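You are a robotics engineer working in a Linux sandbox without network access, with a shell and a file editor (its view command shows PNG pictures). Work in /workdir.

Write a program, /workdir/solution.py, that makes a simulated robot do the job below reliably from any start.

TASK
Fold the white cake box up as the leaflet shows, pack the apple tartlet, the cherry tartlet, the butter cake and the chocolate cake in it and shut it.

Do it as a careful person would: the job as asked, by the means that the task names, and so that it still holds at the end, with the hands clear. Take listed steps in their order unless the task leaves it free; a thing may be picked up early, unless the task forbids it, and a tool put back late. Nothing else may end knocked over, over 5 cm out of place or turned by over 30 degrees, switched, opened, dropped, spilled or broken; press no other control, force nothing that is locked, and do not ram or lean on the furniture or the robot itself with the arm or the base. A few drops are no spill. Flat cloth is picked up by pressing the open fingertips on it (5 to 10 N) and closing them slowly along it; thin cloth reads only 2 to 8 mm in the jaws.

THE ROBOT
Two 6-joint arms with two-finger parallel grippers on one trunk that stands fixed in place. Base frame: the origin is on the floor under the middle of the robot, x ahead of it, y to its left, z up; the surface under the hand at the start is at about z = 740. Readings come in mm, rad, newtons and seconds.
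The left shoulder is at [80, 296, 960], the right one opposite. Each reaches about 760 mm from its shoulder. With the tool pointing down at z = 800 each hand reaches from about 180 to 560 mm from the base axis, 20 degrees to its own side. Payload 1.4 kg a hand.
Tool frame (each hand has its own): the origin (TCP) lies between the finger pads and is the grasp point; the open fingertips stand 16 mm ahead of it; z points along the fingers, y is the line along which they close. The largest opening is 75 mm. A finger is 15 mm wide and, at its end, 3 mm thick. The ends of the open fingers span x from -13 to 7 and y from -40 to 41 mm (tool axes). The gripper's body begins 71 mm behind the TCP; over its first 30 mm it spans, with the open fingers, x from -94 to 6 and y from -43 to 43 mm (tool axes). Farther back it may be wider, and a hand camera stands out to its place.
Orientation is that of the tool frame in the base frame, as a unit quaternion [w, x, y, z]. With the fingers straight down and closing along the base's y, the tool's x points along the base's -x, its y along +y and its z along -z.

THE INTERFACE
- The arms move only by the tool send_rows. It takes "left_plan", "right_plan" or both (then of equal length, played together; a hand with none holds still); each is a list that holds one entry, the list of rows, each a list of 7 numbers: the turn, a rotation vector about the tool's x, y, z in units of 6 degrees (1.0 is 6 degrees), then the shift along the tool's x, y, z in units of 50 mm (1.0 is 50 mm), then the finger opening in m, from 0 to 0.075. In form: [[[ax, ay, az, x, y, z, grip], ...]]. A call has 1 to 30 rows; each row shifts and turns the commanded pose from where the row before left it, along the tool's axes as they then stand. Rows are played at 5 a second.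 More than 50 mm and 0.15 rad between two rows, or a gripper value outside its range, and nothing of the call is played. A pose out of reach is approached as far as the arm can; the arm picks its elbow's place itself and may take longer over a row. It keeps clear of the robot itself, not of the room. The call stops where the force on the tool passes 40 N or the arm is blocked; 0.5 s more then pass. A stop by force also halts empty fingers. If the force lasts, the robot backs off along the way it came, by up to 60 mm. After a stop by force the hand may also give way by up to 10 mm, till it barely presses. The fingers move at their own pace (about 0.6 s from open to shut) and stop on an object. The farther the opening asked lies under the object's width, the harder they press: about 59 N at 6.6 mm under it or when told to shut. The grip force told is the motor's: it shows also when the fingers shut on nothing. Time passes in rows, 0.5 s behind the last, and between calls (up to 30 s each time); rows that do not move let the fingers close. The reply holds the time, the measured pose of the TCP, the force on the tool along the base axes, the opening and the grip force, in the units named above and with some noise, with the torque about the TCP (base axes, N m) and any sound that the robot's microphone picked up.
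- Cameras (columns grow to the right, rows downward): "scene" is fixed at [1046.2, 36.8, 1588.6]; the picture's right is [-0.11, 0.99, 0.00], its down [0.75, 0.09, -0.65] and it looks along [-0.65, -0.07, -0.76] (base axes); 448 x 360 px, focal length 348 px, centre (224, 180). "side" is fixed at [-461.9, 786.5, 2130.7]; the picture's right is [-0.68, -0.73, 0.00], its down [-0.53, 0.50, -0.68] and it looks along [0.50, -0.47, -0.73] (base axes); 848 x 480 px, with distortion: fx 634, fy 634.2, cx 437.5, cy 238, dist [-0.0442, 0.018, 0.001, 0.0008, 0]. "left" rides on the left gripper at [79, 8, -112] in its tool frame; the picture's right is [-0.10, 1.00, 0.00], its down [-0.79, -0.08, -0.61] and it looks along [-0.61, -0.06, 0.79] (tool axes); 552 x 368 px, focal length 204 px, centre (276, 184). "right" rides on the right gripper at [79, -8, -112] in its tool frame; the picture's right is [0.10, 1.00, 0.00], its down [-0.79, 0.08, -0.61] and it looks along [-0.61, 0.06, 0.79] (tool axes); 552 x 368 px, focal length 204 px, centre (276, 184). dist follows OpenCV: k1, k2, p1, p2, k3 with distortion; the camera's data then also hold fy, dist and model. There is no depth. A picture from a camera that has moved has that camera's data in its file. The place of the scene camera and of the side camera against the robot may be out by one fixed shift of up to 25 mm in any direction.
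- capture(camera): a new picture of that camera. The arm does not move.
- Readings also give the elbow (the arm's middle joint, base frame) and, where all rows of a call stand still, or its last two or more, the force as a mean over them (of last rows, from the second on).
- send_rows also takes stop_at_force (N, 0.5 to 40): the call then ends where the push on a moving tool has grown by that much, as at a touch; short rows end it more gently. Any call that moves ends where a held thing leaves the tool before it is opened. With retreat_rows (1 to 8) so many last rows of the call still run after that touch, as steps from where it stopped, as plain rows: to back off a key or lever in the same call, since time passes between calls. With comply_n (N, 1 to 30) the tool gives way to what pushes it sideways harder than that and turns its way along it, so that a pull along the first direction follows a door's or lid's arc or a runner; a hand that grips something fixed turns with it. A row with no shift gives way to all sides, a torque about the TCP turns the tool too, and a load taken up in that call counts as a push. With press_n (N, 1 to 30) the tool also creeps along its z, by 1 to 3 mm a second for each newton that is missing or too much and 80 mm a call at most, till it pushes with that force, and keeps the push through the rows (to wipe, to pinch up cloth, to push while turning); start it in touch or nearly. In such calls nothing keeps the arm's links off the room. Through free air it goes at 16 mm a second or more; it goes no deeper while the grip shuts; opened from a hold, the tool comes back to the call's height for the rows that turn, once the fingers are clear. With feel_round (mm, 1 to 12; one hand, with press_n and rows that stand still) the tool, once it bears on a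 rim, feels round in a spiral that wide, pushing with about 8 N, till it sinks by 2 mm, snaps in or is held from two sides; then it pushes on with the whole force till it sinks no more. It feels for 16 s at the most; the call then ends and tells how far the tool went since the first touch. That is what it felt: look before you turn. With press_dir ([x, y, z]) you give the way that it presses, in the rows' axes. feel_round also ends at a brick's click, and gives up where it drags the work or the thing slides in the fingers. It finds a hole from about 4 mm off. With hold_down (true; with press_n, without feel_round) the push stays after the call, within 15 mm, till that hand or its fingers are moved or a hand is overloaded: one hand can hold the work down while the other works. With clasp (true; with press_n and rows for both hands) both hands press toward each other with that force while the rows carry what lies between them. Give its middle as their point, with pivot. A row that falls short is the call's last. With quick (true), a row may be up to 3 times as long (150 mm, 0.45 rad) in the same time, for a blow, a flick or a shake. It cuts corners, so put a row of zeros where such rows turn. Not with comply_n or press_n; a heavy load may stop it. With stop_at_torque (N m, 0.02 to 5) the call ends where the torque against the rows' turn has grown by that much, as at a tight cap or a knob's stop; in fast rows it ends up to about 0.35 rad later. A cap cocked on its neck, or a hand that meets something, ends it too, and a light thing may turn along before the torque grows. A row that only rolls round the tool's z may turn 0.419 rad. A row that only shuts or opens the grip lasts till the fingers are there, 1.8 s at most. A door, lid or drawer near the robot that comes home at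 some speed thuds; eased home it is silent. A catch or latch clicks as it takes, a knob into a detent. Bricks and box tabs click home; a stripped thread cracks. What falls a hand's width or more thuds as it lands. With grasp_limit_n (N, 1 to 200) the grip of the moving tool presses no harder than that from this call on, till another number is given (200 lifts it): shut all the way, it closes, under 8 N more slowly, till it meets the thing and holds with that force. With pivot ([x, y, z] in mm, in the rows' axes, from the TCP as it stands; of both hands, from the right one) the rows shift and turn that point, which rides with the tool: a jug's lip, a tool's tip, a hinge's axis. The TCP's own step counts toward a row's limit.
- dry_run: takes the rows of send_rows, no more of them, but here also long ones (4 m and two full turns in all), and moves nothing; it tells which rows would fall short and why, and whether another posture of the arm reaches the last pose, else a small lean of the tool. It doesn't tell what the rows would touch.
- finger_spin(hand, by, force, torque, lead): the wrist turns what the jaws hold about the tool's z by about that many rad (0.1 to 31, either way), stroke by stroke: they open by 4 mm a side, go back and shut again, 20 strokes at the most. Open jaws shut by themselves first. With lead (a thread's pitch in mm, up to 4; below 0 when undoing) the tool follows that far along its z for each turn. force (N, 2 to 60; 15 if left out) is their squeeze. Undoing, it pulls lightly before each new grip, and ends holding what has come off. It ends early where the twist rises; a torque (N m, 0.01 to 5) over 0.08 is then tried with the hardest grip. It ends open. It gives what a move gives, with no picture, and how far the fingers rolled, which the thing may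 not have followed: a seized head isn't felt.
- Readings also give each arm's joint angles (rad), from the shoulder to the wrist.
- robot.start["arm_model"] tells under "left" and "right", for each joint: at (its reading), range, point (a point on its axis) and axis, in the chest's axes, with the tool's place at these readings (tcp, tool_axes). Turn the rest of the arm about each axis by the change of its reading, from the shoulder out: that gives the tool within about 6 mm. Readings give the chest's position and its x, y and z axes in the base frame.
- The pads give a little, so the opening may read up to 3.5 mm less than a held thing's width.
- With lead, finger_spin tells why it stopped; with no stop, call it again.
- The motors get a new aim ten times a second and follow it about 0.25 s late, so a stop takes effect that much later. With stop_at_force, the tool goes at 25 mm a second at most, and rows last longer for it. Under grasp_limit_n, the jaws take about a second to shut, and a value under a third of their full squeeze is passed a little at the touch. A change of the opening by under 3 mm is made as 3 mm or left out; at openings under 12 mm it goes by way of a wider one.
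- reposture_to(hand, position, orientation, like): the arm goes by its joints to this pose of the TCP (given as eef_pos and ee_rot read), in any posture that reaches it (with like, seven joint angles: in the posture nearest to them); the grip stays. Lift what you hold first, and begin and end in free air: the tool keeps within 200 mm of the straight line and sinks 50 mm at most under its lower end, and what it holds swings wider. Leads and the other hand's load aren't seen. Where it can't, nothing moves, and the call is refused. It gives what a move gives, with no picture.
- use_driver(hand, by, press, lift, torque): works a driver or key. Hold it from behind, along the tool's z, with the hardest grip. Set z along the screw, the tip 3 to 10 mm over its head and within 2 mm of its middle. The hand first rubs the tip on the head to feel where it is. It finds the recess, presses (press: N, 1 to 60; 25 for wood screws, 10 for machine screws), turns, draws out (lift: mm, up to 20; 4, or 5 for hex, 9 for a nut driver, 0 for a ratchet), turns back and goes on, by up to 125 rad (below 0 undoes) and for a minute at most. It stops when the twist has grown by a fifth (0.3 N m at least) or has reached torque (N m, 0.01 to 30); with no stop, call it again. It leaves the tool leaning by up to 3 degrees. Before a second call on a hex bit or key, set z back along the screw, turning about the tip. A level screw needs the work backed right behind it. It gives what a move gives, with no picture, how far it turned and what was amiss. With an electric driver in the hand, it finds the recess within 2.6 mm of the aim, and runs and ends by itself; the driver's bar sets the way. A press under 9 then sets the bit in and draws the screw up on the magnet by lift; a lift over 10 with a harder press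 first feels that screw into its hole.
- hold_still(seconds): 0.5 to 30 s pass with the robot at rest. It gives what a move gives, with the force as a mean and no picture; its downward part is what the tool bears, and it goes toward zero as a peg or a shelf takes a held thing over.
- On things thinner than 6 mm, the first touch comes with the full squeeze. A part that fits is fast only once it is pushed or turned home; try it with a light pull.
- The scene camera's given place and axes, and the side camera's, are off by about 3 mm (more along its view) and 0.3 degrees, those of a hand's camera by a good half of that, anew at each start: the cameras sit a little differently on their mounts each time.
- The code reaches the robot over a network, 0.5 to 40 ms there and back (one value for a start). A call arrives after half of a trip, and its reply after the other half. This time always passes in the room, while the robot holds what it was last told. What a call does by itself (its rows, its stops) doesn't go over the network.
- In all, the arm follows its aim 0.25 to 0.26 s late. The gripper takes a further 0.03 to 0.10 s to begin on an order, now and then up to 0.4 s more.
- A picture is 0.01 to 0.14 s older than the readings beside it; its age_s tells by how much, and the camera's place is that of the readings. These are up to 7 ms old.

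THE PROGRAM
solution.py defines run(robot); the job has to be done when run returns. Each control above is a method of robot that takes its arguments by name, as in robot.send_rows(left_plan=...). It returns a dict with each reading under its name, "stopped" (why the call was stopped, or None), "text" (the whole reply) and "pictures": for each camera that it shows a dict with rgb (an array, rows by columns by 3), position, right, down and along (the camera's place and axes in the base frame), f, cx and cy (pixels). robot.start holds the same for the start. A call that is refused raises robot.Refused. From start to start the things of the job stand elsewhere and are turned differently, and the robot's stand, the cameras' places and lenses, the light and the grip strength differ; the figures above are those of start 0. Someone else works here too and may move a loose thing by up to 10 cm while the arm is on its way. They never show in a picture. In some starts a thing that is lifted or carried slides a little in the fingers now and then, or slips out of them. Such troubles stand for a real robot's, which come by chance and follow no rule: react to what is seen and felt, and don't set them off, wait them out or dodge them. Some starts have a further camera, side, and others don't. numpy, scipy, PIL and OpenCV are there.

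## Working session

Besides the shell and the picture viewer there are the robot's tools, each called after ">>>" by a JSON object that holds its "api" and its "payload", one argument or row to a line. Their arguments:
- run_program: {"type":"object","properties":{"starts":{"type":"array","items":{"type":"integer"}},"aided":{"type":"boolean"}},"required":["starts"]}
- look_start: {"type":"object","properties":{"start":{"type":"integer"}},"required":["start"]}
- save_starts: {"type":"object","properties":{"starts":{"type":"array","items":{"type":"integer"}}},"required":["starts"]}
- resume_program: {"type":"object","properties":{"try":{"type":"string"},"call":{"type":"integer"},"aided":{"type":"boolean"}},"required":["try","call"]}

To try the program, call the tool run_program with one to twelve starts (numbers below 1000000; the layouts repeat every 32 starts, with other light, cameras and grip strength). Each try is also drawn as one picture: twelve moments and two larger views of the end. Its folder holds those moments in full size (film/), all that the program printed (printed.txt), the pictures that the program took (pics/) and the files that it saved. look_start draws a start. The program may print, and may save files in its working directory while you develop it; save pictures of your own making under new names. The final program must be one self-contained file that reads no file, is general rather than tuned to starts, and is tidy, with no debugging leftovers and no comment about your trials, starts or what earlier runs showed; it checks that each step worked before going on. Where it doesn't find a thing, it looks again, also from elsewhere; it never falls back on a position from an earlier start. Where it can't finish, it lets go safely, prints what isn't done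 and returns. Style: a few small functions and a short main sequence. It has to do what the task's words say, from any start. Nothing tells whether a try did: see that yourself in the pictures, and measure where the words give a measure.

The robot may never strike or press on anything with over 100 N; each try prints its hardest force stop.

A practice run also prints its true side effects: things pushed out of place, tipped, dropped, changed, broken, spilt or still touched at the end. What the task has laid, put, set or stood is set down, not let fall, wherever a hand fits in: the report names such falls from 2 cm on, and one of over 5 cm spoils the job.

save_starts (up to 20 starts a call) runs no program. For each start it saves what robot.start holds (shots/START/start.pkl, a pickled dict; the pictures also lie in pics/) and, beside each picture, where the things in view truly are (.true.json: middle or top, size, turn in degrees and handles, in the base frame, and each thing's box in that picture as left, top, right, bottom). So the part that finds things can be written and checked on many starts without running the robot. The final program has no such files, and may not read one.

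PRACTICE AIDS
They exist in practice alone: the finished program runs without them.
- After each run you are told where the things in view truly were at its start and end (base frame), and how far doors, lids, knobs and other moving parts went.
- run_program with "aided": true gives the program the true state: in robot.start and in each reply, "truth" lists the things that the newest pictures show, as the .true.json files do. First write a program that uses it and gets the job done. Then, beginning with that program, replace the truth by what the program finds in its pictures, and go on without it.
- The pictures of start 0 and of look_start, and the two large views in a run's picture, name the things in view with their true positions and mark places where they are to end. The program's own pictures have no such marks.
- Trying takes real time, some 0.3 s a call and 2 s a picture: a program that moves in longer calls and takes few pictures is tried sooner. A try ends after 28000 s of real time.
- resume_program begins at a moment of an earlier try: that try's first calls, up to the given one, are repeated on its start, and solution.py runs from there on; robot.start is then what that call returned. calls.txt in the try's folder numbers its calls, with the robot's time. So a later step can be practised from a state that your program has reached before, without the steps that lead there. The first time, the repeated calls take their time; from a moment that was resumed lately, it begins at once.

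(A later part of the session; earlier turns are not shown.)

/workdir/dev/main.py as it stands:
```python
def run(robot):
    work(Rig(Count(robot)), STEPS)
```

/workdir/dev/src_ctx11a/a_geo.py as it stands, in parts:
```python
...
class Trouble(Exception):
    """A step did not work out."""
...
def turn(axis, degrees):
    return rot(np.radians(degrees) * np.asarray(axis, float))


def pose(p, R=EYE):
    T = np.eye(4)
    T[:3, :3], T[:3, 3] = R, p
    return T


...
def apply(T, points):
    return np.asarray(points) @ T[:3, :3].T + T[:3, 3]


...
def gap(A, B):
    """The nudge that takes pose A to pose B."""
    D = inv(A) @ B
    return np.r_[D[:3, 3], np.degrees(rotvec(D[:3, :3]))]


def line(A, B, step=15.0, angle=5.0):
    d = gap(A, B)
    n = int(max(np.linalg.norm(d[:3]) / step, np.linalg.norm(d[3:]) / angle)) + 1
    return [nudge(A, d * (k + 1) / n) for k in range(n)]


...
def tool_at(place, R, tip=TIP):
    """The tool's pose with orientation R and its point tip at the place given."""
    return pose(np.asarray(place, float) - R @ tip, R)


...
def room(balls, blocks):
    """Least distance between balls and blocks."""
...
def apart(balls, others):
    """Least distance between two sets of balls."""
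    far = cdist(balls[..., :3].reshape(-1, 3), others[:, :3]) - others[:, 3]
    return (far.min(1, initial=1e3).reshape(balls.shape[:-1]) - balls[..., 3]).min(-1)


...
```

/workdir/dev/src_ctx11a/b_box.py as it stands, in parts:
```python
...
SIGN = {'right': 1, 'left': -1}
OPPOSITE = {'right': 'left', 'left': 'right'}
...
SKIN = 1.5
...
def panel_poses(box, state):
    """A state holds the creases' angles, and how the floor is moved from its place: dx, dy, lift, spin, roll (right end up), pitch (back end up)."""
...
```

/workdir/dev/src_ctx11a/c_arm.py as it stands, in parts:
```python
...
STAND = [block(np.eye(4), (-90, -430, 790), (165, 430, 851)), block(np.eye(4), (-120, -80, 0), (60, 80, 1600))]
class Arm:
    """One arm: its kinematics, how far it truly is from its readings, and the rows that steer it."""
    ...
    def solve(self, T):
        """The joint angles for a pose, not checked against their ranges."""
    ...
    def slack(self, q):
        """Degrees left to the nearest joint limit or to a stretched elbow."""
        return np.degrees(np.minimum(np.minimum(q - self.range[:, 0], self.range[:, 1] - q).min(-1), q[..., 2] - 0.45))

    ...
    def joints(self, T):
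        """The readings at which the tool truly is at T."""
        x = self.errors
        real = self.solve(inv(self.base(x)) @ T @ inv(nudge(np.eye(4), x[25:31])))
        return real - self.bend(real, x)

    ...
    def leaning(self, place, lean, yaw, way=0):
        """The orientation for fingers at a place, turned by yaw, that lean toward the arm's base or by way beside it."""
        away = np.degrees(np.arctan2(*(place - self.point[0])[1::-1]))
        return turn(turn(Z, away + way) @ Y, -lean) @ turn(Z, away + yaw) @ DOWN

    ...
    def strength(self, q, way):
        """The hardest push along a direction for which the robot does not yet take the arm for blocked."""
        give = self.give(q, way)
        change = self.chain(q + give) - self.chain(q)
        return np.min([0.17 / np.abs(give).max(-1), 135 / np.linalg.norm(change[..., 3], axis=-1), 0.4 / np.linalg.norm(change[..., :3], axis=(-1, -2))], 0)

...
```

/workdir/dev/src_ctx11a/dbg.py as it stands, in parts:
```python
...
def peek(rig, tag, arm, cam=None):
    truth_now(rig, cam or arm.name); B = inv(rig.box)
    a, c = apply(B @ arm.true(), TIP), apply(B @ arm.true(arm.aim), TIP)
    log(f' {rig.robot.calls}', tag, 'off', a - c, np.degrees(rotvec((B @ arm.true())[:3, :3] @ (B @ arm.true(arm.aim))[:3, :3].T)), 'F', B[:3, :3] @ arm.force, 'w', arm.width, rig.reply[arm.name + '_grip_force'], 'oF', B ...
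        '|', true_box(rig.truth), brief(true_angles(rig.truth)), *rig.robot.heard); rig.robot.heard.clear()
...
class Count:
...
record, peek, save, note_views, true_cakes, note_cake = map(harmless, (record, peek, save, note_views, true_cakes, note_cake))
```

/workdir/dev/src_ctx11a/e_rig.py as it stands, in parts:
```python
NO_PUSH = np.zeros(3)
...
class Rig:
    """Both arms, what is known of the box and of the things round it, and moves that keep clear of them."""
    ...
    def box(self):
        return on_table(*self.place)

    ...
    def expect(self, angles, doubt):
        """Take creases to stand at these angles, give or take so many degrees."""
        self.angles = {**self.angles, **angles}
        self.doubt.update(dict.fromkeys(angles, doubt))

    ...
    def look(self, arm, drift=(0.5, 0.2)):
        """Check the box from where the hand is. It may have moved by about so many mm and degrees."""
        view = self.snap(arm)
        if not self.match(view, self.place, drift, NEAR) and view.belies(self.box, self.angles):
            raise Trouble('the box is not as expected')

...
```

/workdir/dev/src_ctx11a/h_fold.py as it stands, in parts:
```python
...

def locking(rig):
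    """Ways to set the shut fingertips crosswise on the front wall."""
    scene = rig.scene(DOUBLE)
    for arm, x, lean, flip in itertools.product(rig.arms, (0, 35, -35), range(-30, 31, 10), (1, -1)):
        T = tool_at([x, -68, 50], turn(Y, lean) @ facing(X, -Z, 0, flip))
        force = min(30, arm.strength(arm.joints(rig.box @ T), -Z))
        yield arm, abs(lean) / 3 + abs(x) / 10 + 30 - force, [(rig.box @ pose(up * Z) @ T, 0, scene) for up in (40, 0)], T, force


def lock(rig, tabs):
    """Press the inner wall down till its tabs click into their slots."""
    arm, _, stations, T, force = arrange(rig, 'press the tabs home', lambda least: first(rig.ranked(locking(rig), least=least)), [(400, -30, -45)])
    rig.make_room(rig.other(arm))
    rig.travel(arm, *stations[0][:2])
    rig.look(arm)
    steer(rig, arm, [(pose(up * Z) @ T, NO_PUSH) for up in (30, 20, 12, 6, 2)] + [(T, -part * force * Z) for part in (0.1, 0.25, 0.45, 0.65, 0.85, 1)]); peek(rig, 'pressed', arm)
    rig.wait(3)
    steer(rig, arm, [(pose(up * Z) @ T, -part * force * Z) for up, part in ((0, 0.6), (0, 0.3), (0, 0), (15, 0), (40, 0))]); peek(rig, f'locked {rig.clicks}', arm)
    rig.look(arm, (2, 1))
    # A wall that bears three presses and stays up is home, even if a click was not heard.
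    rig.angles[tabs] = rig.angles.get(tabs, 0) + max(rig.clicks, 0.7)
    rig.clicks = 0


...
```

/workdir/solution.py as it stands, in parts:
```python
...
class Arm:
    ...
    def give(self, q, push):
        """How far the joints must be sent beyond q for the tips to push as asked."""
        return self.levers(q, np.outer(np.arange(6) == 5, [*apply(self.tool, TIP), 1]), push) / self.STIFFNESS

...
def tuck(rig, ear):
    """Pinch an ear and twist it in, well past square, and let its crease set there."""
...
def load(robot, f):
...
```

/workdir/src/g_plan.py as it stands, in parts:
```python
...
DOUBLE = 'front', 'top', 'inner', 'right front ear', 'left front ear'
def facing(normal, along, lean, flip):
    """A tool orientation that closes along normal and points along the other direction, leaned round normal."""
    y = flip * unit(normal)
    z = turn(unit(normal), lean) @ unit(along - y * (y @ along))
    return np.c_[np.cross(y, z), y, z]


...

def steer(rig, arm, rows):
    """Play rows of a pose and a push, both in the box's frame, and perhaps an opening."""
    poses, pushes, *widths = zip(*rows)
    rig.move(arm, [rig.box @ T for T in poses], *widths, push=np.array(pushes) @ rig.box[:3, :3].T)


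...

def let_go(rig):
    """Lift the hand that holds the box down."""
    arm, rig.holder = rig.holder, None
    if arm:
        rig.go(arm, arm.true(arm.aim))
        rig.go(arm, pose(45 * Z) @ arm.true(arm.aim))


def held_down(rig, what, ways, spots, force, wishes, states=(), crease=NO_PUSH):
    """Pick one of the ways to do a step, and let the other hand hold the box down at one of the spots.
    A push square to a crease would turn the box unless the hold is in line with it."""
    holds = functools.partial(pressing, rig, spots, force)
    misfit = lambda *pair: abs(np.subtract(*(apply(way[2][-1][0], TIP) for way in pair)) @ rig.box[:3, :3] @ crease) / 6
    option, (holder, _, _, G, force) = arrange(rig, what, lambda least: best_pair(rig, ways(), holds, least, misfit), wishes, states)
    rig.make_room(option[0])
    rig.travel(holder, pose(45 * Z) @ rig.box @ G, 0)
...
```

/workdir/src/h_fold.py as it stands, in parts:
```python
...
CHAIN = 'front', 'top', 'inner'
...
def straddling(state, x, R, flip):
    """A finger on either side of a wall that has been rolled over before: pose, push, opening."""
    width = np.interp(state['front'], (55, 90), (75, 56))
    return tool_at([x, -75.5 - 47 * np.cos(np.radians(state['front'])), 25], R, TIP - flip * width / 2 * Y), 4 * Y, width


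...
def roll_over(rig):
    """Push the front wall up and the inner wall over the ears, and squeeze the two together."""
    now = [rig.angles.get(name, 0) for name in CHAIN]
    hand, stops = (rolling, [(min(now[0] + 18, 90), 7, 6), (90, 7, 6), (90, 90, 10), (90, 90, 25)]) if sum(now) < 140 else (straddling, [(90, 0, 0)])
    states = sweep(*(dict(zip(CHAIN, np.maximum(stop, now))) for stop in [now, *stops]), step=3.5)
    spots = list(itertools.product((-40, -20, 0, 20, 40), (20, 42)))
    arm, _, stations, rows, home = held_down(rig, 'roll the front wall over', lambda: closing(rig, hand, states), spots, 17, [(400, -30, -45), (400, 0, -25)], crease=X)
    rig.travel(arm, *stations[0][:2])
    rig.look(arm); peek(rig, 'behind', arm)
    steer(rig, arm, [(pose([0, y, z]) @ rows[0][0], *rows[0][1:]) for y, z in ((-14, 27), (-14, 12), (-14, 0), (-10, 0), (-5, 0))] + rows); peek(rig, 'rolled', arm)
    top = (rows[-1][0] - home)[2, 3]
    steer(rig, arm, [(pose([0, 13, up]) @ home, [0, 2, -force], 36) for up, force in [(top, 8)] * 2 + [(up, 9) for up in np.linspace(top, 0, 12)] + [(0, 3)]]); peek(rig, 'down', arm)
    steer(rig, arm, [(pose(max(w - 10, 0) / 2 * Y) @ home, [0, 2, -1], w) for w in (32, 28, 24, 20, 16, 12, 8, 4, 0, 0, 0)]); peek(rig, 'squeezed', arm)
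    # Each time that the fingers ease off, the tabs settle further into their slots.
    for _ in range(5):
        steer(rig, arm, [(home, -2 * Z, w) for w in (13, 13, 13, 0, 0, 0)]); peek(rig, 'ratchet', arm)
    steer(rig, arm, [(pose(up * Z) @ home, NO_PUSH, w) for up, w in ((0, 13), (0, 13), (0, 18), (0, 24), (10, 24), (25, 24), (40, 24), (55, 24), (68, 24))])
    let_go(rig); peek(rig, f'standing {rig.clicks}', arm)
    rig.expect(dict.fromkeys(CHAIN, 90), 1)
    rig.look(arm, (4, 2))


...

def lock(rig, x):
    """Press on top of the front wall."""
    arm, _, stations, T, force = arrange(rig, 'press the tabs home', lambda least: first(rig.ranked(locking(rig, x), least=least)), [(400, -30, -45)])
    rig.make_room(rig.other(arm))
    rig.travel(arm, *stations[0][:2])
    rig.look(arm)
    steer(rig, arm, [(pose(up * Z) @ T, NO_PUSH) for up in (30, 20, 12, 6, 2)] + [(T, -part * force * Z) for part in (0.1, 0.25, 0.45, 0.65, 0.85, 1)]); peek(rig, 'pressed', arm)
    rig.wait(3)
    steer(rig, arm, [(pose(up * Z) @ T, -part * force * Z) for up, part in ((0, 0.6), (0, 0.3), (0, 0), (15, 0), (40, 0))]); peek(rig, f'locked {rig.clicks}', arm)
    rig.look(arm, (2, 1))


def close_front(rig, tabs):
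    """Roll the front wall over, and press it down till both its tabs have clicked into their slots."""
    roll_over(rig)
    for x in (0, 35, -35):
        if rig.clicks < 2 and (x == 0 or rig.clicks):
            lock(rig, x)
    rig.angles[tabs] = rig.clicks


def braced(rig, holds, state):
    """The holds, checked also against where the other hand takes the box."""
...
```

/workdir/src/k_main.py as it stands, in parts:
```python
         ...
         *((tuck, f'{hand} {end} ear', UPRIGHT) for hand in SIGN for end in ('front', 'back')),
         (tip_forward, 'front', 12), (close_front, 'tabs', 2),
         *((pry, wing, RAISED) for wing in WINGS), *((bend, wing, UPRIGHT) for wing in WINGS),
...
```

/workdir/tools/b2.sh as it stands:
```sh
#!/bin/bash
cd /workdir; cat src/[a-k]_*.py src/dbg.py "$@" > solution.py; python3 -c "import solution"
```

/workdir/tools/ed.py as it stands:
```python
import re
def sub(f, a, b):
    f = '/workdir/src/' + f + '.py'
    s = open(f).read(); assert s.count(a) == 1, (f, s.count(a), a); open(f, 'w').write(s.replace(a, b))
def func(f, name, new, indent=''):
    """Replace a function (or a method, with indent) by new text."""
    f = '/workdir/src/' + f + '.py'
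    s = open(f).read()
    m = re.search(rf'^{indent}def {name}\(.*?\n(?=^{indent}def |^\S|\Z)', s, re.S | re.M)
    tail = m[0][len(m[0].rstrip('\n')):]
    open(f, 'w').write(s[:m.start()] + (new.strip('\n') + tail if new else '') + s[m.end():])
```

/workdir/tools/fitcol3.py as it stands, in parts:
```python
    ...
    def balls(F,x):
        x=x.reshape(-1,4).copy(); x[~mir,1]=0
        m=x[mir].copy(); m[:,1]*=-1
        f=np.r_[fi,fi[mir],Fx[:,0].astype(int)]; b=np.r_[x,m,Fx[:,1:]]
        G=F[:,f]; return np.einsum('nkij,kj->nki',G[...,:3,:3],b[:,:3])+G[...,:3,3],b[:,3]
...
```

```bash
cd /workdir; python3 - <<'E'
import sys; sys.path.insert(0,'tools')
from ed import *
sub('h_fold',"""    # Each time that the fingers ease off, the tabs settle further into their slots.
    for _ in range(5):
        steer(rig, arm, [(home, -2 * Z, w) for w in (13, 13, 13, 0, 0, 0)]); peek(rig, 'ratchet', arm)
    steer(rig, arm, [(pose(up * Z) @ home, NO_PUSH, w) for up, w in ((0, 13), (0, 13), (0, 18), (0, 24), (10, 24), (25, 24), (40, 24), (55, 24), (68, 24))])
    let_go(rig); peek(rig, f'standing {rig.clicks}', arm)
    rig.expect(dict.fromkeys(CHAIN, 90), 1)
    rig.look(arm, (4, 2))
""","""    let_go(rig)
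    rig.expect(dict.fromkeys(CHAIN, 90), 1)
    return arm, home


def seat(rig, arm, home):
    \"\"\"Grip the double wall lightly and push down, so that one finger drags the inner wall along, till both tabs have clicked.\"\"\"
    force = min(26, arm.strength(arm.aim, -Z))
    for up in (8, 8, 12, 8, 12, 8):
        T = pose(up * Z) @ home
        if rig.clicks < 2:
            steer(rig, arm, [(T, NO_PUSH, 13)] * 3, grasp_limit_n=200)
            steer(rig, arm, [(T, -part * force * Z, 0) for part in (0, 0, 0, 0, 0, 0, 0.2, 0.4, 0.6, 0.8, 0.9, 1, 1, 1, 0.7, 0.4, 0.2, 0, 0)], grasp_limit_n=12); peek(rig, 'seated', arm)
    steer(rig, arm, [(pose(up * Z) @ home, NO_PUSH, w) for up, w in ((8, 13), (8, 18), (10, 24), (25, 24), (40, 24), (55, 24), (68, 24))], grasp_limit_n=200); peek(rig, f'standing {rig.clicks}', arm)
""")
sub('h_fold',"if sum(now) < 140 else","if sum(now[1:]) < 75 else")
sub('h_fold',"""    width = np.interp(state['front'], (55, 90), (75, 56))
    return tool_at([x, -75.5 - 47 * np.cos(np.radians(state['front'])), 25], R,""","""    width, edge = np.interp(state['front'], (55, 90), (75, 56)), apply(panel_poses(np.eye(4), state)['front'], [x, -121, -SKIN])
    return tool_at([x, edge[1], np.clip(edge[2] - 10, 5, 25)], R,""")
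func('h_fold','locking','''
def locking(rig):
    """Ways to set the shut fingertips crosswise on the front wall."""
    scene = rig.scene(DOUBLE)
    for arm, x, lean, flip in itertools.product(rig.arms, (0, 35, -35), range(-30, 31, 10), (1, -1)):
        T = tool_at([x, -68, 50], turn(Y, lean) @ facing(X, -Z, 0, flip))
        force = min(30, arm.strength(arm.joints(rig.box @ T), -Z))
        yield arm, abs(lean) / 3 + abs(x) / 10 + 30 - force, [(rig.box @ pose(up * Z) @ T, 0, scene) for up in (40, 0)], T, force
''')
sub('h_fold',"def lock(rig, x):\n    \"\"\"Press on top of the front wall.\"\"\"","def lock(rig, tabs):\n    \"\"\"Press on top of the front wall, so that its tabs go right home.\"\"\"")
sub('h_fold',"locking(rig, x)","locking(rig)")
sub('h_fold',"peek(rig, f'locked {rig.clicks}', arm)\n    rig.look(arm, (2, 1))\n","peek(rig, f'locked {rig.clicks}', arm)\n    rig.look(arm, (2, 1))\n    rig.angles[tabs] += 1\n")
func('h_fold','close_front','''
def close_front(rig, tabs):
    """Make the front wall double, with its tabs in their slots."""
    arm, home = roll_over(rig)
    seat(rig, arm, home)
    rig.angles[tabs] = min(rig.clicks, 2)
    if rig.clicks < 2:
        raise Trouble('the tabs have not clicked')
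    rig.look(arm, (4, 2))
''')
sub('k_main',"(close_front, 'tabs', 2),","(close_front, 'tabs', 2), (lock, 'tabs', 3),")
sub('g_plan',"def steer(rig, arm, rows):","def steer(rig, arm, rows, **options):")
sub('g_plan',"push=np.array(pushes) @ rig.box[:3, :3].T)","push=np.array(pushes) @ rig.box[:3, :3].T, **options)")
E
tools/V 053_start7 063 225 230 | grep -v -E "^ look|moved" | sed -E 's/ \[[^]]*\] F / F /' | cut -c1-200
```

```text
plan bend the right side ('right', 14.5) ('left', (6.5))
 felt -1.6
STOP stopped in row 8 (right hand): the force on the tool passed its limit at 47 N (the readings are from after the stop); the commanded pose is now the measured one
TROUBLE an arm was stopped
survey [455.2 -85.7 -99.3] [454 -89 742 -100 0.] low 2 tall 3
STEP bend right side 240.2
plan bend the right side ('right', 14.5) ('left', (6.3))
 felt -0.7
 102 edge off [-2.3 6 3.6] F [5.7 -0.2 2 ] w 45.1 1.9 | [454 -89 741 -100 0.] ls=11.5 rs=17.1
 at 56.0 force 4.3 lag -1.0
 at 88.0 force 4.3 lag -0.9
 at 116.0 force 4.3 lag -1.6
 at 136.0 force 3.4 lag 0.9
 at 160.0 force 3.9 lag 2.6
 at 160.0 force 7.1 lag 2.2
 at 160.0 force 7.3 lag 2.1
 110 bent 7.5 off [19.5 9.1 -1.5] F [7 -3.3 14.2] w 45.1 0.4 | [454 -89 741 -100 0.] ls=11.5 rbe=-15.2 rfe=-15.3 rs=141.9
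 115 set off [-0.9 3 4.2] F [0.4 0.3 -1.6] w 44.8 0.1 | [453 -88 742 -100 0.] ls=11.5 rbe=-5.2 rfe=-5.2 rs=84.0
 inspect left 27.4
STEP bend left side 294.9
plan bend the left side ('left', 12.5) ('right', (1.0))
 felt -1.1
 129 edge off [4.2 -2.7 3.9] F [-3.7 -0.6 0.9] w 44.8 1.8 | [453 -89 741 -100 0.] ls=16.5 rbe=-5.2 rs=84.0
 at 56.0 force 4.3 lag -0.1
 at 88.0 force 4.3 lag 0.8
 at 116.0 force 4.8 lag -0.4
 at 136.0 force 4.5 lag 0.0
 at 160.0 force 4.5 lag 1.9
 at 160.0 force 7.6 lag 1.4
 at 160.0 force 8.0 lag 1.2
 137 bent 8.2 off [-5.7 -5.6 3.2] F [-5.8 -6.5 17.1] w 44.3 0.1 | [450 -91 741 -98 0.] lbe=-38.0 lfe=-38.0 ls=149.7 rbe=-5.2 rs=84.0
 142 set off [-2.5 -0.6 -2.6] F [0.2 -0.3 -0.7] w 44.6 0.0 | [450 -91 742 -98 0.] lbe=-39.7 lfe=-39.6 ls=93.6 rbe=-5.2 rs=84.0
 inspect right 31.6
STEP tuck right front ear 356.4
plan move [453 -86 -98.] [380 0 -100.]
 152 pinched off [1.8 -1.2 -3.1] F [0.9 -1.2 1.6] w 1.9 60.3 | [450 -90 741 -98 0.] lfe=-39.4 ls=93.4 rbe=-5.2 rfe=-5.2 rs=89.6
plan fold the right front ear ('right', (6.2)) ('left', (1.0))
 167 pinched off [0.6 2.3 -2.9] F [1.2 -0.1 0.5] w 1.9 59.7 | [379 -6 742 -100 0.] lbe=-39.7 ls=92.9 rbe=-5.2 rfe=44.9 rs=86.0
 169 bent off [-2.4 -4.8 -2.8] F [0.8 0.1 -0.1] w 2.2 60.6 | [379 -6 742 -101 1.] lbe=-39.7 ls=92.9 rbe=-5.2 rfe=151.5 rs=85.2
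 175 folded off [1.3 0.9 -2.2] F [-1.3 0.1 -0.1] w 34.0 0.1 | [379 -6 742 -101 0.] lbe=-39.7 ls=92.9 rbe=-5.1 rfe=89.3 rs=84.3
STEP tuck right back ear 418.4
plan fold the right back ear ('right', (3.8)) ('left', (1.0))
 185 pinched off [0.3 -0.6 -1.9] F [2.2 -2.5 0.3] w 1.9 60.2 | [379 -6 742 -101 0.] lfe=-39.4 ls=92.9 rbe=4.9 rfe=89.3 rs=89.2
 188 bent off [0 -0.5 -1.8] F [-1.7 1.2 1.9] w 1.9 60.1 | [379 -6 742 -101 0.] lfe=-39.4 ls=92.9 rbe=151.5 rfe=89.3 rs=90.1
 194 folded off [1.8 -0 -3.3] F [0.2 -0.6 -0.5] w 34.0 0.1 | [379 -6 742 -101 0.] lfe=-39.4 ls=92.9 rbe=89.4 rfe=89.2 rs=84.5
STEP tuck left front ear 462.2
plan move [383 -5 -101.] [380 0 -70.]
 202 pinched off [1.2 -0.2 -0.7] F [-0.6 -0.6 2.5] w 1.9 60.2 | [378 -8 742 -100 0.] lbe=-39.6 lfe=-39.4 ls=92.8 rbe=89.4 rfe=89.2 rs=89.5
plan fold the left front ear ('right', (29.2)) ('left', (3.0))
TROUBLE no free way for the right arm
survey [376.4 1.3 -69.7] [374 -1 742 -70 0.] low 4 tall 3
STEP tuck left front ear 530.7
```

```bash
cd /workdir && tools/V 053_start7 225 999 230 | grep -v -E "^ look.*\] $|moved|^STEP|survey" | sed -E 's/ \[[^]]*\] F / F /; s/r[bf]e=[-0-9.]+ //g' | cut -c1-190; grep -h -B3 -A1 SHORT runs/053_start{8,11}/log.txt | tools/F 200
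```

```text
plan fold the left front ear ('right', (29.2)) ('left', (2.9))
 look227 109 112 146 [-1.2 -0 -0.3 0 -0.1 0.1] lfe:-40~4/0 lbe:-17~1/-40 
SHORT row 6 (row 6: the arm would meet the other arm; short by 5.0 mm
TROUBLE the right arm was stopped on its way
SHORT row 3 (row 3: the arm would meet the other arm; short by 19.0 mm
 look237 224 248 312 [-0.3 0.5 1.5 -0.1 -0.3 0.2] lfe:-40~1/-39 
 look239 180 183 183 [-0.5 -1 -1.2 0.1 0.1 0 ] lbe:-17~1/-40 
 look243 189 213 345 [-0.3 -0.3 0.3 -0.1 0.4 -0.2] lfe:-40~4/-39 lbe:-17~1/-40 
 look245 160 165 229 [-0.4 -0.3 -1 0 -0.3 -0.1] lfe:-40~4/0 lbe:-17~1/-40 
plan fold the left front ear ('right', (29.2)) ('left', (2.9))
 look249 109 111 146 [-0.3 -0.3 -0.6 0 -0 0.2] lfe:-40~4/0 lbe:-17~1/-40 
 look253 97 119 381 [0.8 0.2 0.1 -0.2 -0.1 0.1] lfe:-40~1/-39 lbe:-17~1/-40 
 256 pinched off [-0.9 0.8 -1.7] F [-1.3 1.3 0.1] w 2.2 60.0 | [372 0 742 -70 0.] lfe=-9.6 ls=94.8
 258 bent off [9.4 -2.9 1.5] F [1.2 0.1 0 ] w 2.2 60.2 | [374 -8 742 -67 0.] lfe=102.2 ls=92.0 rfe=89.1
 264 folded off [-0.9 2.2 -1.3] F [0.4 0.1 -0.7] w 34.3 0.1 | [374 -8 742 -68 0.] lfe=59.1 ls=91.7
TROUBLE only 62.0
plan fold the left front ear ('left', (1.2)) ('right', (1.8))
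 look270 172 202 276 [5.7 0.3 0.7 -0.2 -0.6 0.6] lbe:-17~1/-40 
SHORT row 2 (row 2: the arm would meet the other arm; short by 5.0 mm
TROUBLE an arm was stopped
 look282 192 225 304 [0.7 -0.5 0.5 -0.1 -0.2 0 ] lfe:59~3/59 lbe:-17~1/-40 
 look284 184 185 185 [-0.5 -0.4 -0.6 -0 0 0 ] lfe:59~3/59 lbe:-17~1/-40 
 look288 200 221 325 [-0.7 -0.6 0.8 -0.1 0.4 -0.2] lfe:59~8/59 lbe:-17~1/-40 
 look290 157 165 222 [0.2 -0.4 -0.8 0 -0.2 0 ] lfe:59~8/0 lbe:-17~1/-40 
plan fold the left front ear ('left', (6.3)) ('right', (4.4))
 look295 95 97 112 [1.8 0.4 1.6 -0.1 0.1 0.1] lfe:59~8/0 lbe:-17~1/-40 
SHORT row 25 (row 25: the arm would meet the other arm; short by 12.0 mm
TROUBLE the left arm was stopped on its way
SHORT row 3 (row 3: the arm would meet the other arm; short by 13.0 mm
 look304 198 216 301 [-0.9 -0.5 0.2 -0 -0.3 0.1] lfe:56~3/59 lbe:-17~1/-40 
 look306 191 197 280 [0 -0.3 -0.2 0 0.2 -0.1] lfe:56~3/59 lbe:-17~1/-40 
 look310 210 238 365 [0.7 -0.8 0.6 -0.3 0.5 -0.1] lfe:56~8/59 lbe:-17~1/-40 
 look312 153 159 217 [-0.1 -0.2 -0.7 -0 -0.3 -0 ] lfe:56~8/0 lbe:-17~1/-40 
plan fold the left front ear ('left', (3.8)) ('right', (1.8))
 look319 113 114 137 [-0.1 -1.2 -1.5 0.1 0.1 0.1] lfe:56~8/0 lbe:-17~1/-40 
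 look322 91 111 283 [-0.1 -0.5 0.3 0.1 -0.1 0.3] lfe:56~8/59 
SHORT row 2 (row 2: the arm would meet the other arm; short by 6.0 mm
TROUBLE an arm was stopped
 look332 195 213 314 [-2.9 -0.1 0.6 -0.1 0 -0.2] lfe:52~4/59 
 look334 182 183 183 [-0 -0.4 -0.8 -0 0 0.1] lfe:52~4/59 lbe:-17~1/-40 
 look338 187 214 329 [0.8 -0.1 1.1 -0.1 0.5 -0.2] lfe:52~8/59 lbe:-17~1/-40 
 look341 149 153 221 [0.6 -0.1 -1.2 -0.1 -0.1 -0.2] lfe:52~8/0 lbe:-17~1/-40 
plan fold the left front ear ('right', (8.8)) ('left', (1.0))
 look346 117 120 166 [-1.2 0 -0.2 -0 -0.1 0.2] lfe:52~8/0 lbe:-17~1/-40 BELIED
TROUBLE the box is not as expected
 look220 115 126 187 [-0.5 0.7 0.8 -0.1 -0.2 0.2] ls:91~1/85 
 223 pinched off [2.2 1.5 -1.8] [0.6 -0.3 0.8] F [1 1 0.1] w 2.2 54.3 | [400 -5 744 -100 2.] bac=2.3 fro=-8.9 inn=4.0 lbe=111.2 lfe=90.7 ls=82.0 rbe=91.6 rfe=88.4 rs=84.4 top=2.6
 225 bent off [5.3 1.9 -2.9] [0.9 -0.6 1.3] F [2.1 -0.4 0.1] w 2.2 54.4 | [400 -8 748 -101 5.] bac=5.0 fro=-19.0 inn=8.4 lbe=153.9 lfe=90.7 ls=86.2 rbe=91.6 rfe=88.4 rs=84.4 top=4.9
SHORT row 1 (row 1: the arm would meet the other arm; short by 6.0 mm
TROUBLE an arm was stopped
SHORT row 1 (row 1: the arm would meet the other arm; short by 11.0 mm
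SHORT row 3 (row 3: the arm would meet the other arm; short by 10.0 mm
 look238 257 289 323 [0.8 0.4 2.9 -0.2 1.2 -0.9] rs:89~1/84 ls:89~1/82 lbe:112~8/91 
--
 look121 153 167 173 [2.5 -2.4 -0.9 0.2 0.2 0 ] rs:92~1/87 ls:93~1/87 
 124 pinched off [3.3 -1.6 0.3] [-0 -0.3 0.3] F [1.5 -0.3 0.2] w 2.2 49.7 | [436 64 742 -94 0.] lbe=-13.3 ls=86.5 rfe=17.5 rs=92.6
 126 bent off [2.2 3.8 -0.3] [0.8 0.3 0.1] F [0 3 2.8] w 2.2 50.1 | [436 65 743 -95 1.] bac=-4.0 lbe=-13.3 lid=3.0 rbe=-13.1 rfe=156.4 rs=91.4
SHORT row 5 (row 5: the arm would meet the other arm; short by 12.0 mm
TROUBLE an arm was stopped
SHORT row 3 (row 3: the arm would meet the other arm; short by 10.0 mm
 look137 289 303 329 [1.5 -3.4 -0.3 0.2 -0.7 0.2] rs:92~1/87 ls:92~1/86 rfe:92~8/92 
```

```bash
cd /workdir && tools/b2.sh dev/main.py && cat > /tmp/c.py <<'E'
import sys, os; sys.path.insert(0,'/workdir'); os.chdir('/tmp')
import solution as S, numpy as np
class Done(Exception): pass
S.log=lambda *a: None
def arr(rig, what, plan, wishes, states=()):
    found=plan(0); raise Done(found)
S.arrange=arr
names=['jaw']*8+['cam','c1','c2','g1','g2','g3']+['body']*9+['w0','w1','w2','w3','f0','f1','f2','f3']+['u']*5
for f,ear in (('053_start8/212','left back ear'),('053_start11/113','right front ear'),('053_start7/265','left front ear'),('053_start7/315','left front ear'),('053_start7/225','left front ear'),('053_start7/292','left front ear')):
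    rig=S.load(None,f)
    try: S.tuck(rig,ear)
    except Done as d:
        if not d.args[0]: print(f,'none'); continue
        o,h=d.args[0]
        print(f,o[0].name,round(o[1],1),h[0].name,round(h[1],1),'spot',S.apply(h[3],S.TIP).round(), 'tries',rig.tries)
        qh=h[0].joints(h[2][-1][0]); sent=qh+h[0].give(qh,h[2][-1][3])
        for lab,q2 in(('real',qh),('sent',sent)):
            B=h[0].balls(q2,0)[3]; out=[]
            for st in o[2]:
                A=o[0].balls(o[0].joints(st[0]),0)[3]
                D=S.cdist(A[:,:3],B[:,:3])-A[:,3:]-B[:,3]; i,j=np.unravel_index(D.argmin(),D.shape); out.append(f'{D.min():.0f}:{names[i]}-{names[j]}')
            print('  ',lab,*out)
E
python3 /tmp/c.py; cat tools/fitcol3.py | head -60
```

```text
053_start8/212 left 6.2 right 3.8 spot [  60. -150.    6.] tries 1
   real 41:cam-w2 50:cam-w2 32:cam-w2 35:cam-w2 49:cam-w2 44:cam-jaw 50:cam-jaw 67:cam-jaw
   sent 53:cam-w1 60:cam-w2 41:cam-w2 43:cam-w2 55:cam-w2 74:cam-w2 86:cam-jaw 101:cam-jaw
053_start11/113 right 3.8 left 1.0 spot [-60. 150.   5.] tries 0
   real 97:w1-f3 112:w1-f3 93:w1-f3 74:w1-f3 58:w1-f2 47:w1-f1 40:w2-f0 44:w2-w3
   sent 84:w1-f3 93:w1-f3 74:w1-f3 53:w1-f3 35:w1-f2 28:w2-f1 26:w2-f0 34:w2-f0
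053_start7/265 left 1.2 right 1.8 spot [ 60. 100.   6.] tries 3
   real 52:w1-f3 65:w1-f3 64:w1-f3 67:w1-f3 55:jaw-jaw 47:jaw-jaw 58:jaw-jaw 49:jaw-jaw
   sent 43:w1-f3 49:w1-f3 48:w1-f3 50:w1-f3 53:w1-f2 54:jaw-jaw 68:jaw-jaw 57:jaw-jaw
053_start7/315 left 3.8 right 1.8 spot [ 60. 200.   5.] tries 5
   real 24:w1-f3 37:w1-f3 35:w1-f3 42:w1-f3 56:w1-f2 71:w1-f2 64:w2-cam 57:w2-cam
   sent 19:w2-f3 25:w1-f3 22:w1-f3 29:w1-f3 44:w1-f2 59:jaw-cam 78:jaw-cam 59:jaw-cam
053_start7/225 right 29.2 left 2.9 spot [ -0. 200.   3.] tries 1
   real 35:w3-f3 58:w3-f3 76:w3-f3 76:w3-f3 76:w3-f3 76:w3-f3 76:w3-f3 76:w3-f3
   sent 19:w1-f3 46:w3-f3 64:w1-f2 62:jaw-cam 50:jaw-cam 57:jaw-cam 60:jaw-cam 48:jaw-cam
053_start7/292 left 6.3 right 4.4 spot [ 60. 200.   3.] tries 4
   real 36:w1-f2 62:w1-f2 52:w1-f1 47:w1-f1 42:w1-f0 41:w1-f0 44:jaw-cam 54:w2-w3
   sent 24:w1-f3 42:w1-f2 36:w1-f2 33:w1-f1 31:w1-f1 35:w2-f0 41:w2-f0 48:jaw-cam
import sys; sys.path.insert(0,'/workdir')
from solution import *
from scipy.optimize import least_squares
pairs,body=pickle.load(open('/tmp/col.pkl','rb'))
def frames(T,P,w):
    across=unit(np.cross(Z,(P[3]-P[0])*[1,1,0]))
    fr=lambda o,x:pose(o,np.c_[unit(x),across,np.cross(unit(x),across)])
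    return np.array([fr(P[3],P[3]-P[2]),fr(P[3],P[4]-P[3]),T])
FA=np.array([frames(*p[0],p[2][0]) for p in pairs]);FB=np.array([frames(*p[1],p[2][1]) for p in pairs]);FC=np.array([frames(*b[0],b[1]) for b in body])
def fit(init,fixed):
    I=np.array(init,float); fi=I[:,0].astype(int); mir=(I[:,2]!=0); Fx=np.array(fixed,float)
    def balls(F,x):
        x=x.reshape(-1,4).copy(); x[~mir,1]=0
        m=x[mir].copy(); m[:,1]*=-1
        f=np.r_[fi,fi[mir],Fx[:,0].astype(int)]; b=np.r_[x,m,Fx[:,1:]]
        G=F[:,f]; return np.einsum('nkij,kj->nki',G[...,:3,:3],b[:,:3])+G[...,:3,3],b[:,3]
    def smin(D,t):
        m=D.min(1); return m-t*np.log(np.exp(-(D-m[:,None])/t).sum(1))
    def res(x,t):
        a,r=balls(FA,x);b,_=balls(FB,x)
        D=(np.linalg.norm(a[:,:,None]-b[:,None],axis=3)-r[:,None]-r).reshape(len(a),-1)
        c,_=balls(FC,x); d=np.stack([c[...,0]-165,np.abs(c[...,2]-820.5)-30.5],-1)
        E=np.linalg.norm(np.maximum(d,0),axis=2)+np.minimum(d.max(2),0)-r
        return np.r_[smin(D,t),0.5*smin(E,t),(x-I[:,1:].ravel())*0.05]
    x=I[:,1:].ravel()
    for t in (4,0.5):
        r=least_squares(res,x,args=(t,),loss='soft_l1',f_scale=5,max_nfev=40); x=r.x
    print(np.percentile(r.fun[:len(FA)],[0,2,25,50,75,98,100]),np.percentile(2*r.fun[len(FA):len(FA)+len(FC)],[0,2,25,50,75,98,100]))
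    print([(int(f),*map(int,b.round())) for f,b in zip(fi,x.reshape(-1,4))])
links=[(1,70,0,0,34),(1,60,0,70,30),(1,83,0,72,30),(1,0,0,0,48),(0,-32,0,8,41),(0,-97,0,30,36),(0,-162,0,37,42),(0,-232,0,30,60)]
fit([(2,85,0,-115,15),(2,-50,0,-135,35),(2,-70,35,-60,30),(2,-20,35,-55,30),(2,-10,20,0,25)],links)
fit([(2,85,0,-115,15),(2,-50,0,-135,35),(2,-45,20,-55,55),(2,-10,20,0,25)],links)
fit([(2,85,0,-115,15),(2,-50,0,-135,35),(2,-70,35,-60,30),(2,-20,35,-55,30),(2,-10,20,0,25),(2,-50,20,-20,25),(2,40,0,-110,10)],links)
```

```bash
cd /workdir && ls -la /tmp/col.pkl; cat tools/col.py | head -40; grep -l dry_run dev/*.py; 
```

```text
-rw-r--r-- 1 agent agent 407449 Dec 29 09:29 /tmp/col.pkl
import sys,pickle,json,glob; sys.path.insert(0,'/workdir')
from solution import *
def truth(n):
    return {t['name']: t for f in glob.glob(f'/workdir/shots/{n%32}/pics/*.true.json') for t in json.load(open(f))['things']}
if __name__=='__main__':
  rows=[]
  for n in range(52):
    st=pickle.load(open(f'/workdir/shots/{n}/start.pkl','rb')); th=truth(n); b=th['white cake box']; B=on_table(*b['centre'][:2],b['yaw'])
    for cam in ('left','right','scene'):
        pic=st['pictures'][cam]; img=cv2.GaussianBlur(pic['rgb'].astype(np.float32),(0,0),1); V=inv(camera_pose(pic))
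        def col(P):
            d=apply(V@B,P); uv=pixels(pic,d); ok=(d[:,2]>30)&np.all((uv>2)&(uv<np.array(img.shape[1::-1])-2),1)
            return sample(img,uv[ok][None])[0] if ok.sum()>20 else np.zeros((0,3))
        card=col([(x,y,3) for x in range(-50,51,10) for y in range(-110,230,10)])
        tab=col([(x,y,0) for x in (-200,-180,180,200) for y in range(-100,300,10)])
        card=card[card.min(1)>85]; f=lambda c: np.log((c[:,2]+8)/(c[:,0]+8))
        tab=tab[f(tab)>0.25]
        if len(card)>40 and len(tab)>30: rows.append([n,*np.percentile(f(card),(5,50,95)),*np.percentile(f(tab),(5,50,95)),np.median(card[:,1]),np.percentile(tab[:,2],5),np.median(tab[:,2])])
  r=np.array(rows); np.set_printoptions(precision=2)
  print(len(r)); print(np.percentile(r[:,1:],(0,3,50,97,100),axis=0))
dev/g4.py
dev/g7.py
```

```bash
cd /workdir && cat dev/g7.py | head -60; head -30 tools/fitcol.py
```

```text
def run(robot):
    rig = Rig(Count(robot)); rnd = np.random.default_rng(1); out = []
    def rand(arm, p):
        for _ in range(50):
            home = unit((arm.point[0] - p) * [1, 1, 0])
            R = turn(turn(Z, rnd.uniform(-90, 90)) @ np.cross(Z, home), rnd.uniform(0, 45)) @ turn(Z, rnd.uniform(-115, 115) + np.degrees(np.arctan2(-home[1], -home[0]))) @ DOWN
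            T = pose(p, R)
            if arm.slack(arm.solve(T)) > 4: return T
    def row(A, B, w):
        d = gap(A, B); return [*map(float, d[3:] / 6), *map(float, d[:3] / 50), w / 1000]
    n = 0
    while n < 900:
        a, b = rig.arms[::rnd.choice([1, -1])]
        body = n % 4 == 0
        A = a.read if body else rand(a, rnd.uniform([300, -100, 680], [500, 100, 850]))
        if A is None: continue
        if body:
            p = rnd.uniform([300, 0, 760], [380, 300, 900]) * [1, -SIGN[b.name], 1]; goal = p + [-170, 0, rnd.uniform(-120, 0)]
        else:
            target = a.balls(a.solve(A), 0, A)[1][rnd.choice([1, 2, 4, 9, 15, 15, 16, 17, 18, 19]), :3]
            p = target + [rnd.uniform(-180, 120), -SIGN[b.name] * rnd.uniform(150, 300), rnd.uniform(-200, -20)]; goal = target + rnd.normal([0, 0, -90], 50)
        B = rand(b, p)
        if B is None: continue
        C = pose(goal, B[:3, :3])
        if min(b.slack(b.solve(T)) for T in line(B, C, 30)) < 2: continue
        w = rnd.choice([0, 70], 2)
        if not body and apart(np.vstack(a.balls(a.solve(A), 0, A)), np.vstack(b.balls(b.solve(B), 0, B))) < 70: continue
        n += 1
        try:
            r = robot.dry_run(**{a.name + '_plan': [[row(a.read, A, w[0]), row(A, A, w[0])]], b.name + '_plan': [[row(b.read, B, w[1]), row(B, C, w[1])]]})
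            out.append((a.name, A, B, C, w, body, r['text']))
        except robot.Refused as e:
            out.append((a.name, A, B, C, w, body, 'REFUSED ' + str(e)))
    pickle.dump(out, open('probe.pkl', 'wb'))
import sys; sys.path.insert(0,'/workdir')
from solution import *
from scipy.optimize import least_squares
st=pickle.load(open('/workdir/shots/20/start.pkl','rb'))
arms={n:Arm(st,n) for n in SIGN}
d=pickle.load(open('/workdir/runs/032_start20/probe.pkl','rb'))
pairs=[];body=[]
for name,A,B,C,w,isb,text in d:
    m=re.match(r"(\w+) hand would fall short: row 2 \(row 2: the arm would meet the (other arm|robot's body); short by ([\d.]+)",text)
    if not m or text.count('would fall short')>1 or m[1]==name: continue
    L=np.linalg.norm(C[:3,3]-B[:3,3]); f=1-float(m[3])/L
    if f<0.03: continue
    T=nudge(B,gap(B,C)*f); a,b=arms[name],arms[OPPOSITE[name]]
    fr=lambda arm,T:(T,arm.chain(arm.solve(T))[1],arm)
    (pairs if m[2]=='other arm' else body).append((fr(a,A),fr(b,T),w))
print(len(pairs),len(body))
mine=[apart(np.vstack(p[0][2].balls(p[0][2].solve(p[0][0]),p[2][0])),np.vstack(p[1][2].balls(p[1][2].solve(p[1][0]),p[2][1]))) for p in pairs]
print('my model',np.percentile(mine,[0,5,25,50,75,95,100]))
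mb=[room(np.vstack(p[1][2].balls(p[1][2].solve(p[1][0]),p[2][1])),STAND) for p in body]
print('my model body',np.percentile(mb,[0,5,25,50,75,95,100]))
def segs(T,P):
    return {'up':np.linspace(P[1],P[2],20),'fore':np.linspace(P[2],P[3],30),'w':np.linspace(P[3],P[4],10),'hand':np.linspace(P[4],apply(T,[0,0,-70]),12),'fing':np.linspace(apply(T,[0,0,-70]),T[:3,3],10)}
rows=[]
for p in pairs:
    s,t=segs(*p[0][:2]),segs(*p[1][:2])
    rows.append([[np.linalg.norm(s[k][:,None]-t[l],axis=2).min() for l in t] for k in s])
D=np.array(rows); print(list(s))
print(np.percentile(D,1,axis=0).round()); 
f=lambda r:(D-r[:,None]-r[None]).reshape(len(D),-1).min(1)
r=least_squares(f,np.array([60,60,60,60,30.]),loss='soft_l1',f_scale=3); print(r.x,np.percentile(r.fun,[0,5,25,50,75,95,100]))
```

```bash
cd /workdir && cat > dev/g8.py <<'E'
def run(robot):
    rig = Rig(Count(robot)); rnd = np.random.default_rng(2); out = []
    def rand(arm, p):
        for _ in range(50):
            T = pose(p, arm.leaning(p, rnd.uniform(0, 45), rnd.uniform(-115, 115), rnd.uniform(-80, 80)))
            if arm.slack(arm.solve(T)) > 4: return T
    def row(A, B, w):
        d = gap(A, B); return [*map(float, d[3:] / 6), *map(float, d[:3] / 50), w / 1000]
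    hull = lambda arm, T: arm.balls(arm.solve(T), 0, T)[3]
    n = 0
    while n < 900:
        a, b = rig.arms[::rnd.choice([1, -1])]
        A = rand(a, rnd.uniform([220, -220, 680], [600, 220, 800]))
        B = rand(b, rnd.uniform([220, -300, 740], [580, 300, 950]))
        if A is None or B is None: continue
        C = pose(rnd.normal([0, 60 * SIGN[b.name], -20], 60)) @ B
        Ts = np.array([B] + line(B, C, 10))
        if b.slack(b.solve(Ts)).min() < 2: continue
        HA, HB = hull(a, A), hull(b, Ts); far = apart(HB, HA)
        if far[0] < 60 or far[-1] > -5 or min(room(HA, STAND), room(HB, STAND).min()) < 15: continue
        k = np.argmax(far < 10); D = cdist(HA[:, :3], HB[k, :, :3]) - HA[:, 3:] - HB[k, :, 3]
        i, j = np.unravel_index(D.argmin(), D.shape)
        if min(i, j) < 23 and rnd.random() > (0.3 if max(i, j) >= 23 else 0.15): continue
        n += 1; w = rnd.choice([0, 60], 2)
        try:
            r = robot.dry_run(**{a.name + '_plan': [[row(a.read, A, w[0]), row(A, A, w[0])]], b.name + '_plan': [[row(b.read, B, w[1]), row(B, C, w[1])]]})
            out.append((a.name, A, B, C, w, False, r['text']))
        except robot.Refused as e:
            out.append((a.name, A, B, C, w, False, 'REFUSED ' + str(e)))
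    pickle.dump(out, open('probe.pkl', 'wb'))
E
tools/b2.sh dev/g8.py; cd /tmp; time python3 -c "
import sys,pickle; sys.path.insert(0,'/workdir'); import solution as S
class R:
    start=pickle.load(open('/workdir/shots/20/start.pkl','rb')); Refused=ValueError
    def dry_run(self,**k): return {'text':''}
S.run(R())"
```

```text
real	6m58.739s
user	6m57.758s
sys	0m0.032s
```

```bash
cd /workdir && cp /tmp/probe.pkl dev/probe_in.pkl && cat > dev/g9.py <<'E'
def run(robot):
    arms = {n: Arm(robot.start, n) for n in SIGN}; out = []
    def row(A, B, w):
        d = gap(A, B); return [*map(float, d[3:] / 6), *map(float, d[:3] / 50), w / 1000]
    for name, A, B, C, w, *_ in pickle.load(open('/workdir/dev/probe_in.pkl', 'rb')):
        a, b = arms[name], arms[OPPOSITE[name]]
        try:
            r = robot.dry_run(**{a.name + '_plan': [[row(a.read, A, w[0]), row(A, A, w[0])]], b.name + '_plan': [[row(b.read, B, w[1]), row(B, C, w[1])]]})['text']
        except robot.Refused as e:
            r = 'REFUSED ' + str(e)
        out.append((name, A, B, C, w, False, r))
    pickle.dump(out, open('probe.pkl', 'wb'))
E
tools/b2.sh dev/g9.py
```

```text
(no output)
```

>>> {"api": "run_program", "payload": {
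  "starts": [20],
  "aided": true
}}

```text
start 20: the program ran to its end; ended at 2 s after 900 calls; force stops 0; side effects: none; picture: runs/056_start20/film.png
truly, at the start (base frame, mm): white cake box middle [403.0, 38.0, 741.0], turned -104.0 degrees; apple tartlet middle [360.0, 291.0, 757.0], turned 1.0 degrees; white cake box inside top [405.0, 38.0, 743.0], turned -104.0 degrees; cherry tartlet middle [359.0, 377.0, 757.0], turned 41.0 degrees; butter cake middle [294.0, -331.0, 757.0], turned -6.0 degrees; chocolate cake middle [380.0, -324.0, 757.0], turned 34.0 degrees; white cake box right side middle [377.0, -69.0, 741.0], turned to 0.0 degrees (shut 90.0, open 0.0); white cake box right front ear middle [280.0, -44.0, 741.0], turned to -0.0 degrees (shut 90.0, open 0.0); white cake box left front ear middle [333.0, 169.0, 741.0], turned to -0.0 degrees (shut 90.0, open 0.0); white cake box right back ear middle [471.0, -92.0, 741.0], turned to 0.0 degrees (shut 90.0, open 0.0); white cake box front wall middle [308.0, 62.0, 741.0], turned to -0.0 degrees (shut 90.0, open 0.0); white cake box wall top middle [282.0, 68.0, 741.0], turned to -0.0 degrees (shut 90.0, open 0.0); white cake box inner wall middle [257.0, 75.0, 741.0], turned to 0.0 degrees (shut 90.0, open 0.0); white cake box left side middle [430.0, 145.0, 741.0], turned to 0.0 degrees (shut 90.0, open 0.0); white cake box back wall middle [498.0, 15.0, 741.0], turned to -0.0 degrees (shut 90.0, open 0.0); tartlet board middle [359.0, 334.0, 744.0], turned 1.0 degrees
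truly, at the end (base frame, mm): white cake box middle [403.0, 38.0, 741.0], turned -104.0 degrees; apple tartlet middle [360.0, 291.0, 757.0], turned 1.0 degrees; white cake box inside top [405.0, 38.0, 743.0], turned -104.0 degrees; cherry tartlet middle [359.0, 377.0, 757.0], turned 41.0 degrees; butter cake middle [294.0, -331.0, 757.0], turned -6.0 degrees; chocolate cake middle [380.0, -324.0, 757.0], turned 34.0 degrees; white cake box right side middle [377.0, -69.0, 741.0], turned to 0.0 degrees (shut 90.0, open 0.0); white cake box right front ear middle [280.0, -44.0, 741.0], turned to -0.0 degrees (shut 90.0, open 0.0); white cake box left front ear middle [333.0, 169.0, 741.0], turned to -0.0 degrees (shut 90.0, open 0.0); white cake box right back ear middle [471.0, -92.0, 741.0], turned to 0.0 degrees (shut 90.0, open 0.0); white cake box front wall middle [308.0, 62.0, 741.0], turned to -0.0 degrees (shut 90.0, open 0.0); white cake box wall top middle [282.0, 68.0, 741.0], turned to -0.0 degrees (shut 90.0, open 0.0); white cake box inner wall middle [257.0, 75.0, 741.0], turned to 0.0 degrees (shut 90.0, open 0.0); white cake box left side middle [430.0, 145.0, 741.0], turned to 0.0 degrees (shut 90.0, open 0.0); white cake box back wall middle [498.0, 15.0, 741.0], turned to -0.0 degrees (shut 90.0, open 0.0); tartlet board middle [359.0, 334.0, 744.0], turned 1.0 degrees
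truly, parts that move: white cake box right side turns from 90 (shut) to 0 (open) degrees: 0 at the start, 0 to 0 on the way, 0 at the end; white cake box right front ear turns from 90 (shut) to 0 (open) degrees: -0 at the start, -0 to -0 on the way, -0 at the end; white cake box left front ear turns from 90 (shut) to 0 (open) degrees: -0 at the start, -0 to -0 on the way, -0 at the end; white cake box right back ear turns from 90 (shut) to 0 (open) degrees: 0 at the start, 0 to 0 on the way, 0 at the end; white cake box front wall turns from 90 (shut) to 0 (open) degrees: -0 at the start, -0 to -0 on the way, -0 at the end; white cake box wall top turns from 90 (shut) to 0 (open) degrees: -0 at the start, -0 to -0 on the way, -0 at the end; white cake box inner wall turns from 90 (shut) to 0 (open) degrees: 0 at the start, 0 to 0 on the way, 0 at the end; white cake box left side turns from 90 (shut) to 0 (open) degrees: 0 at the start, 0 to 0 on the way, 0 at the end
```

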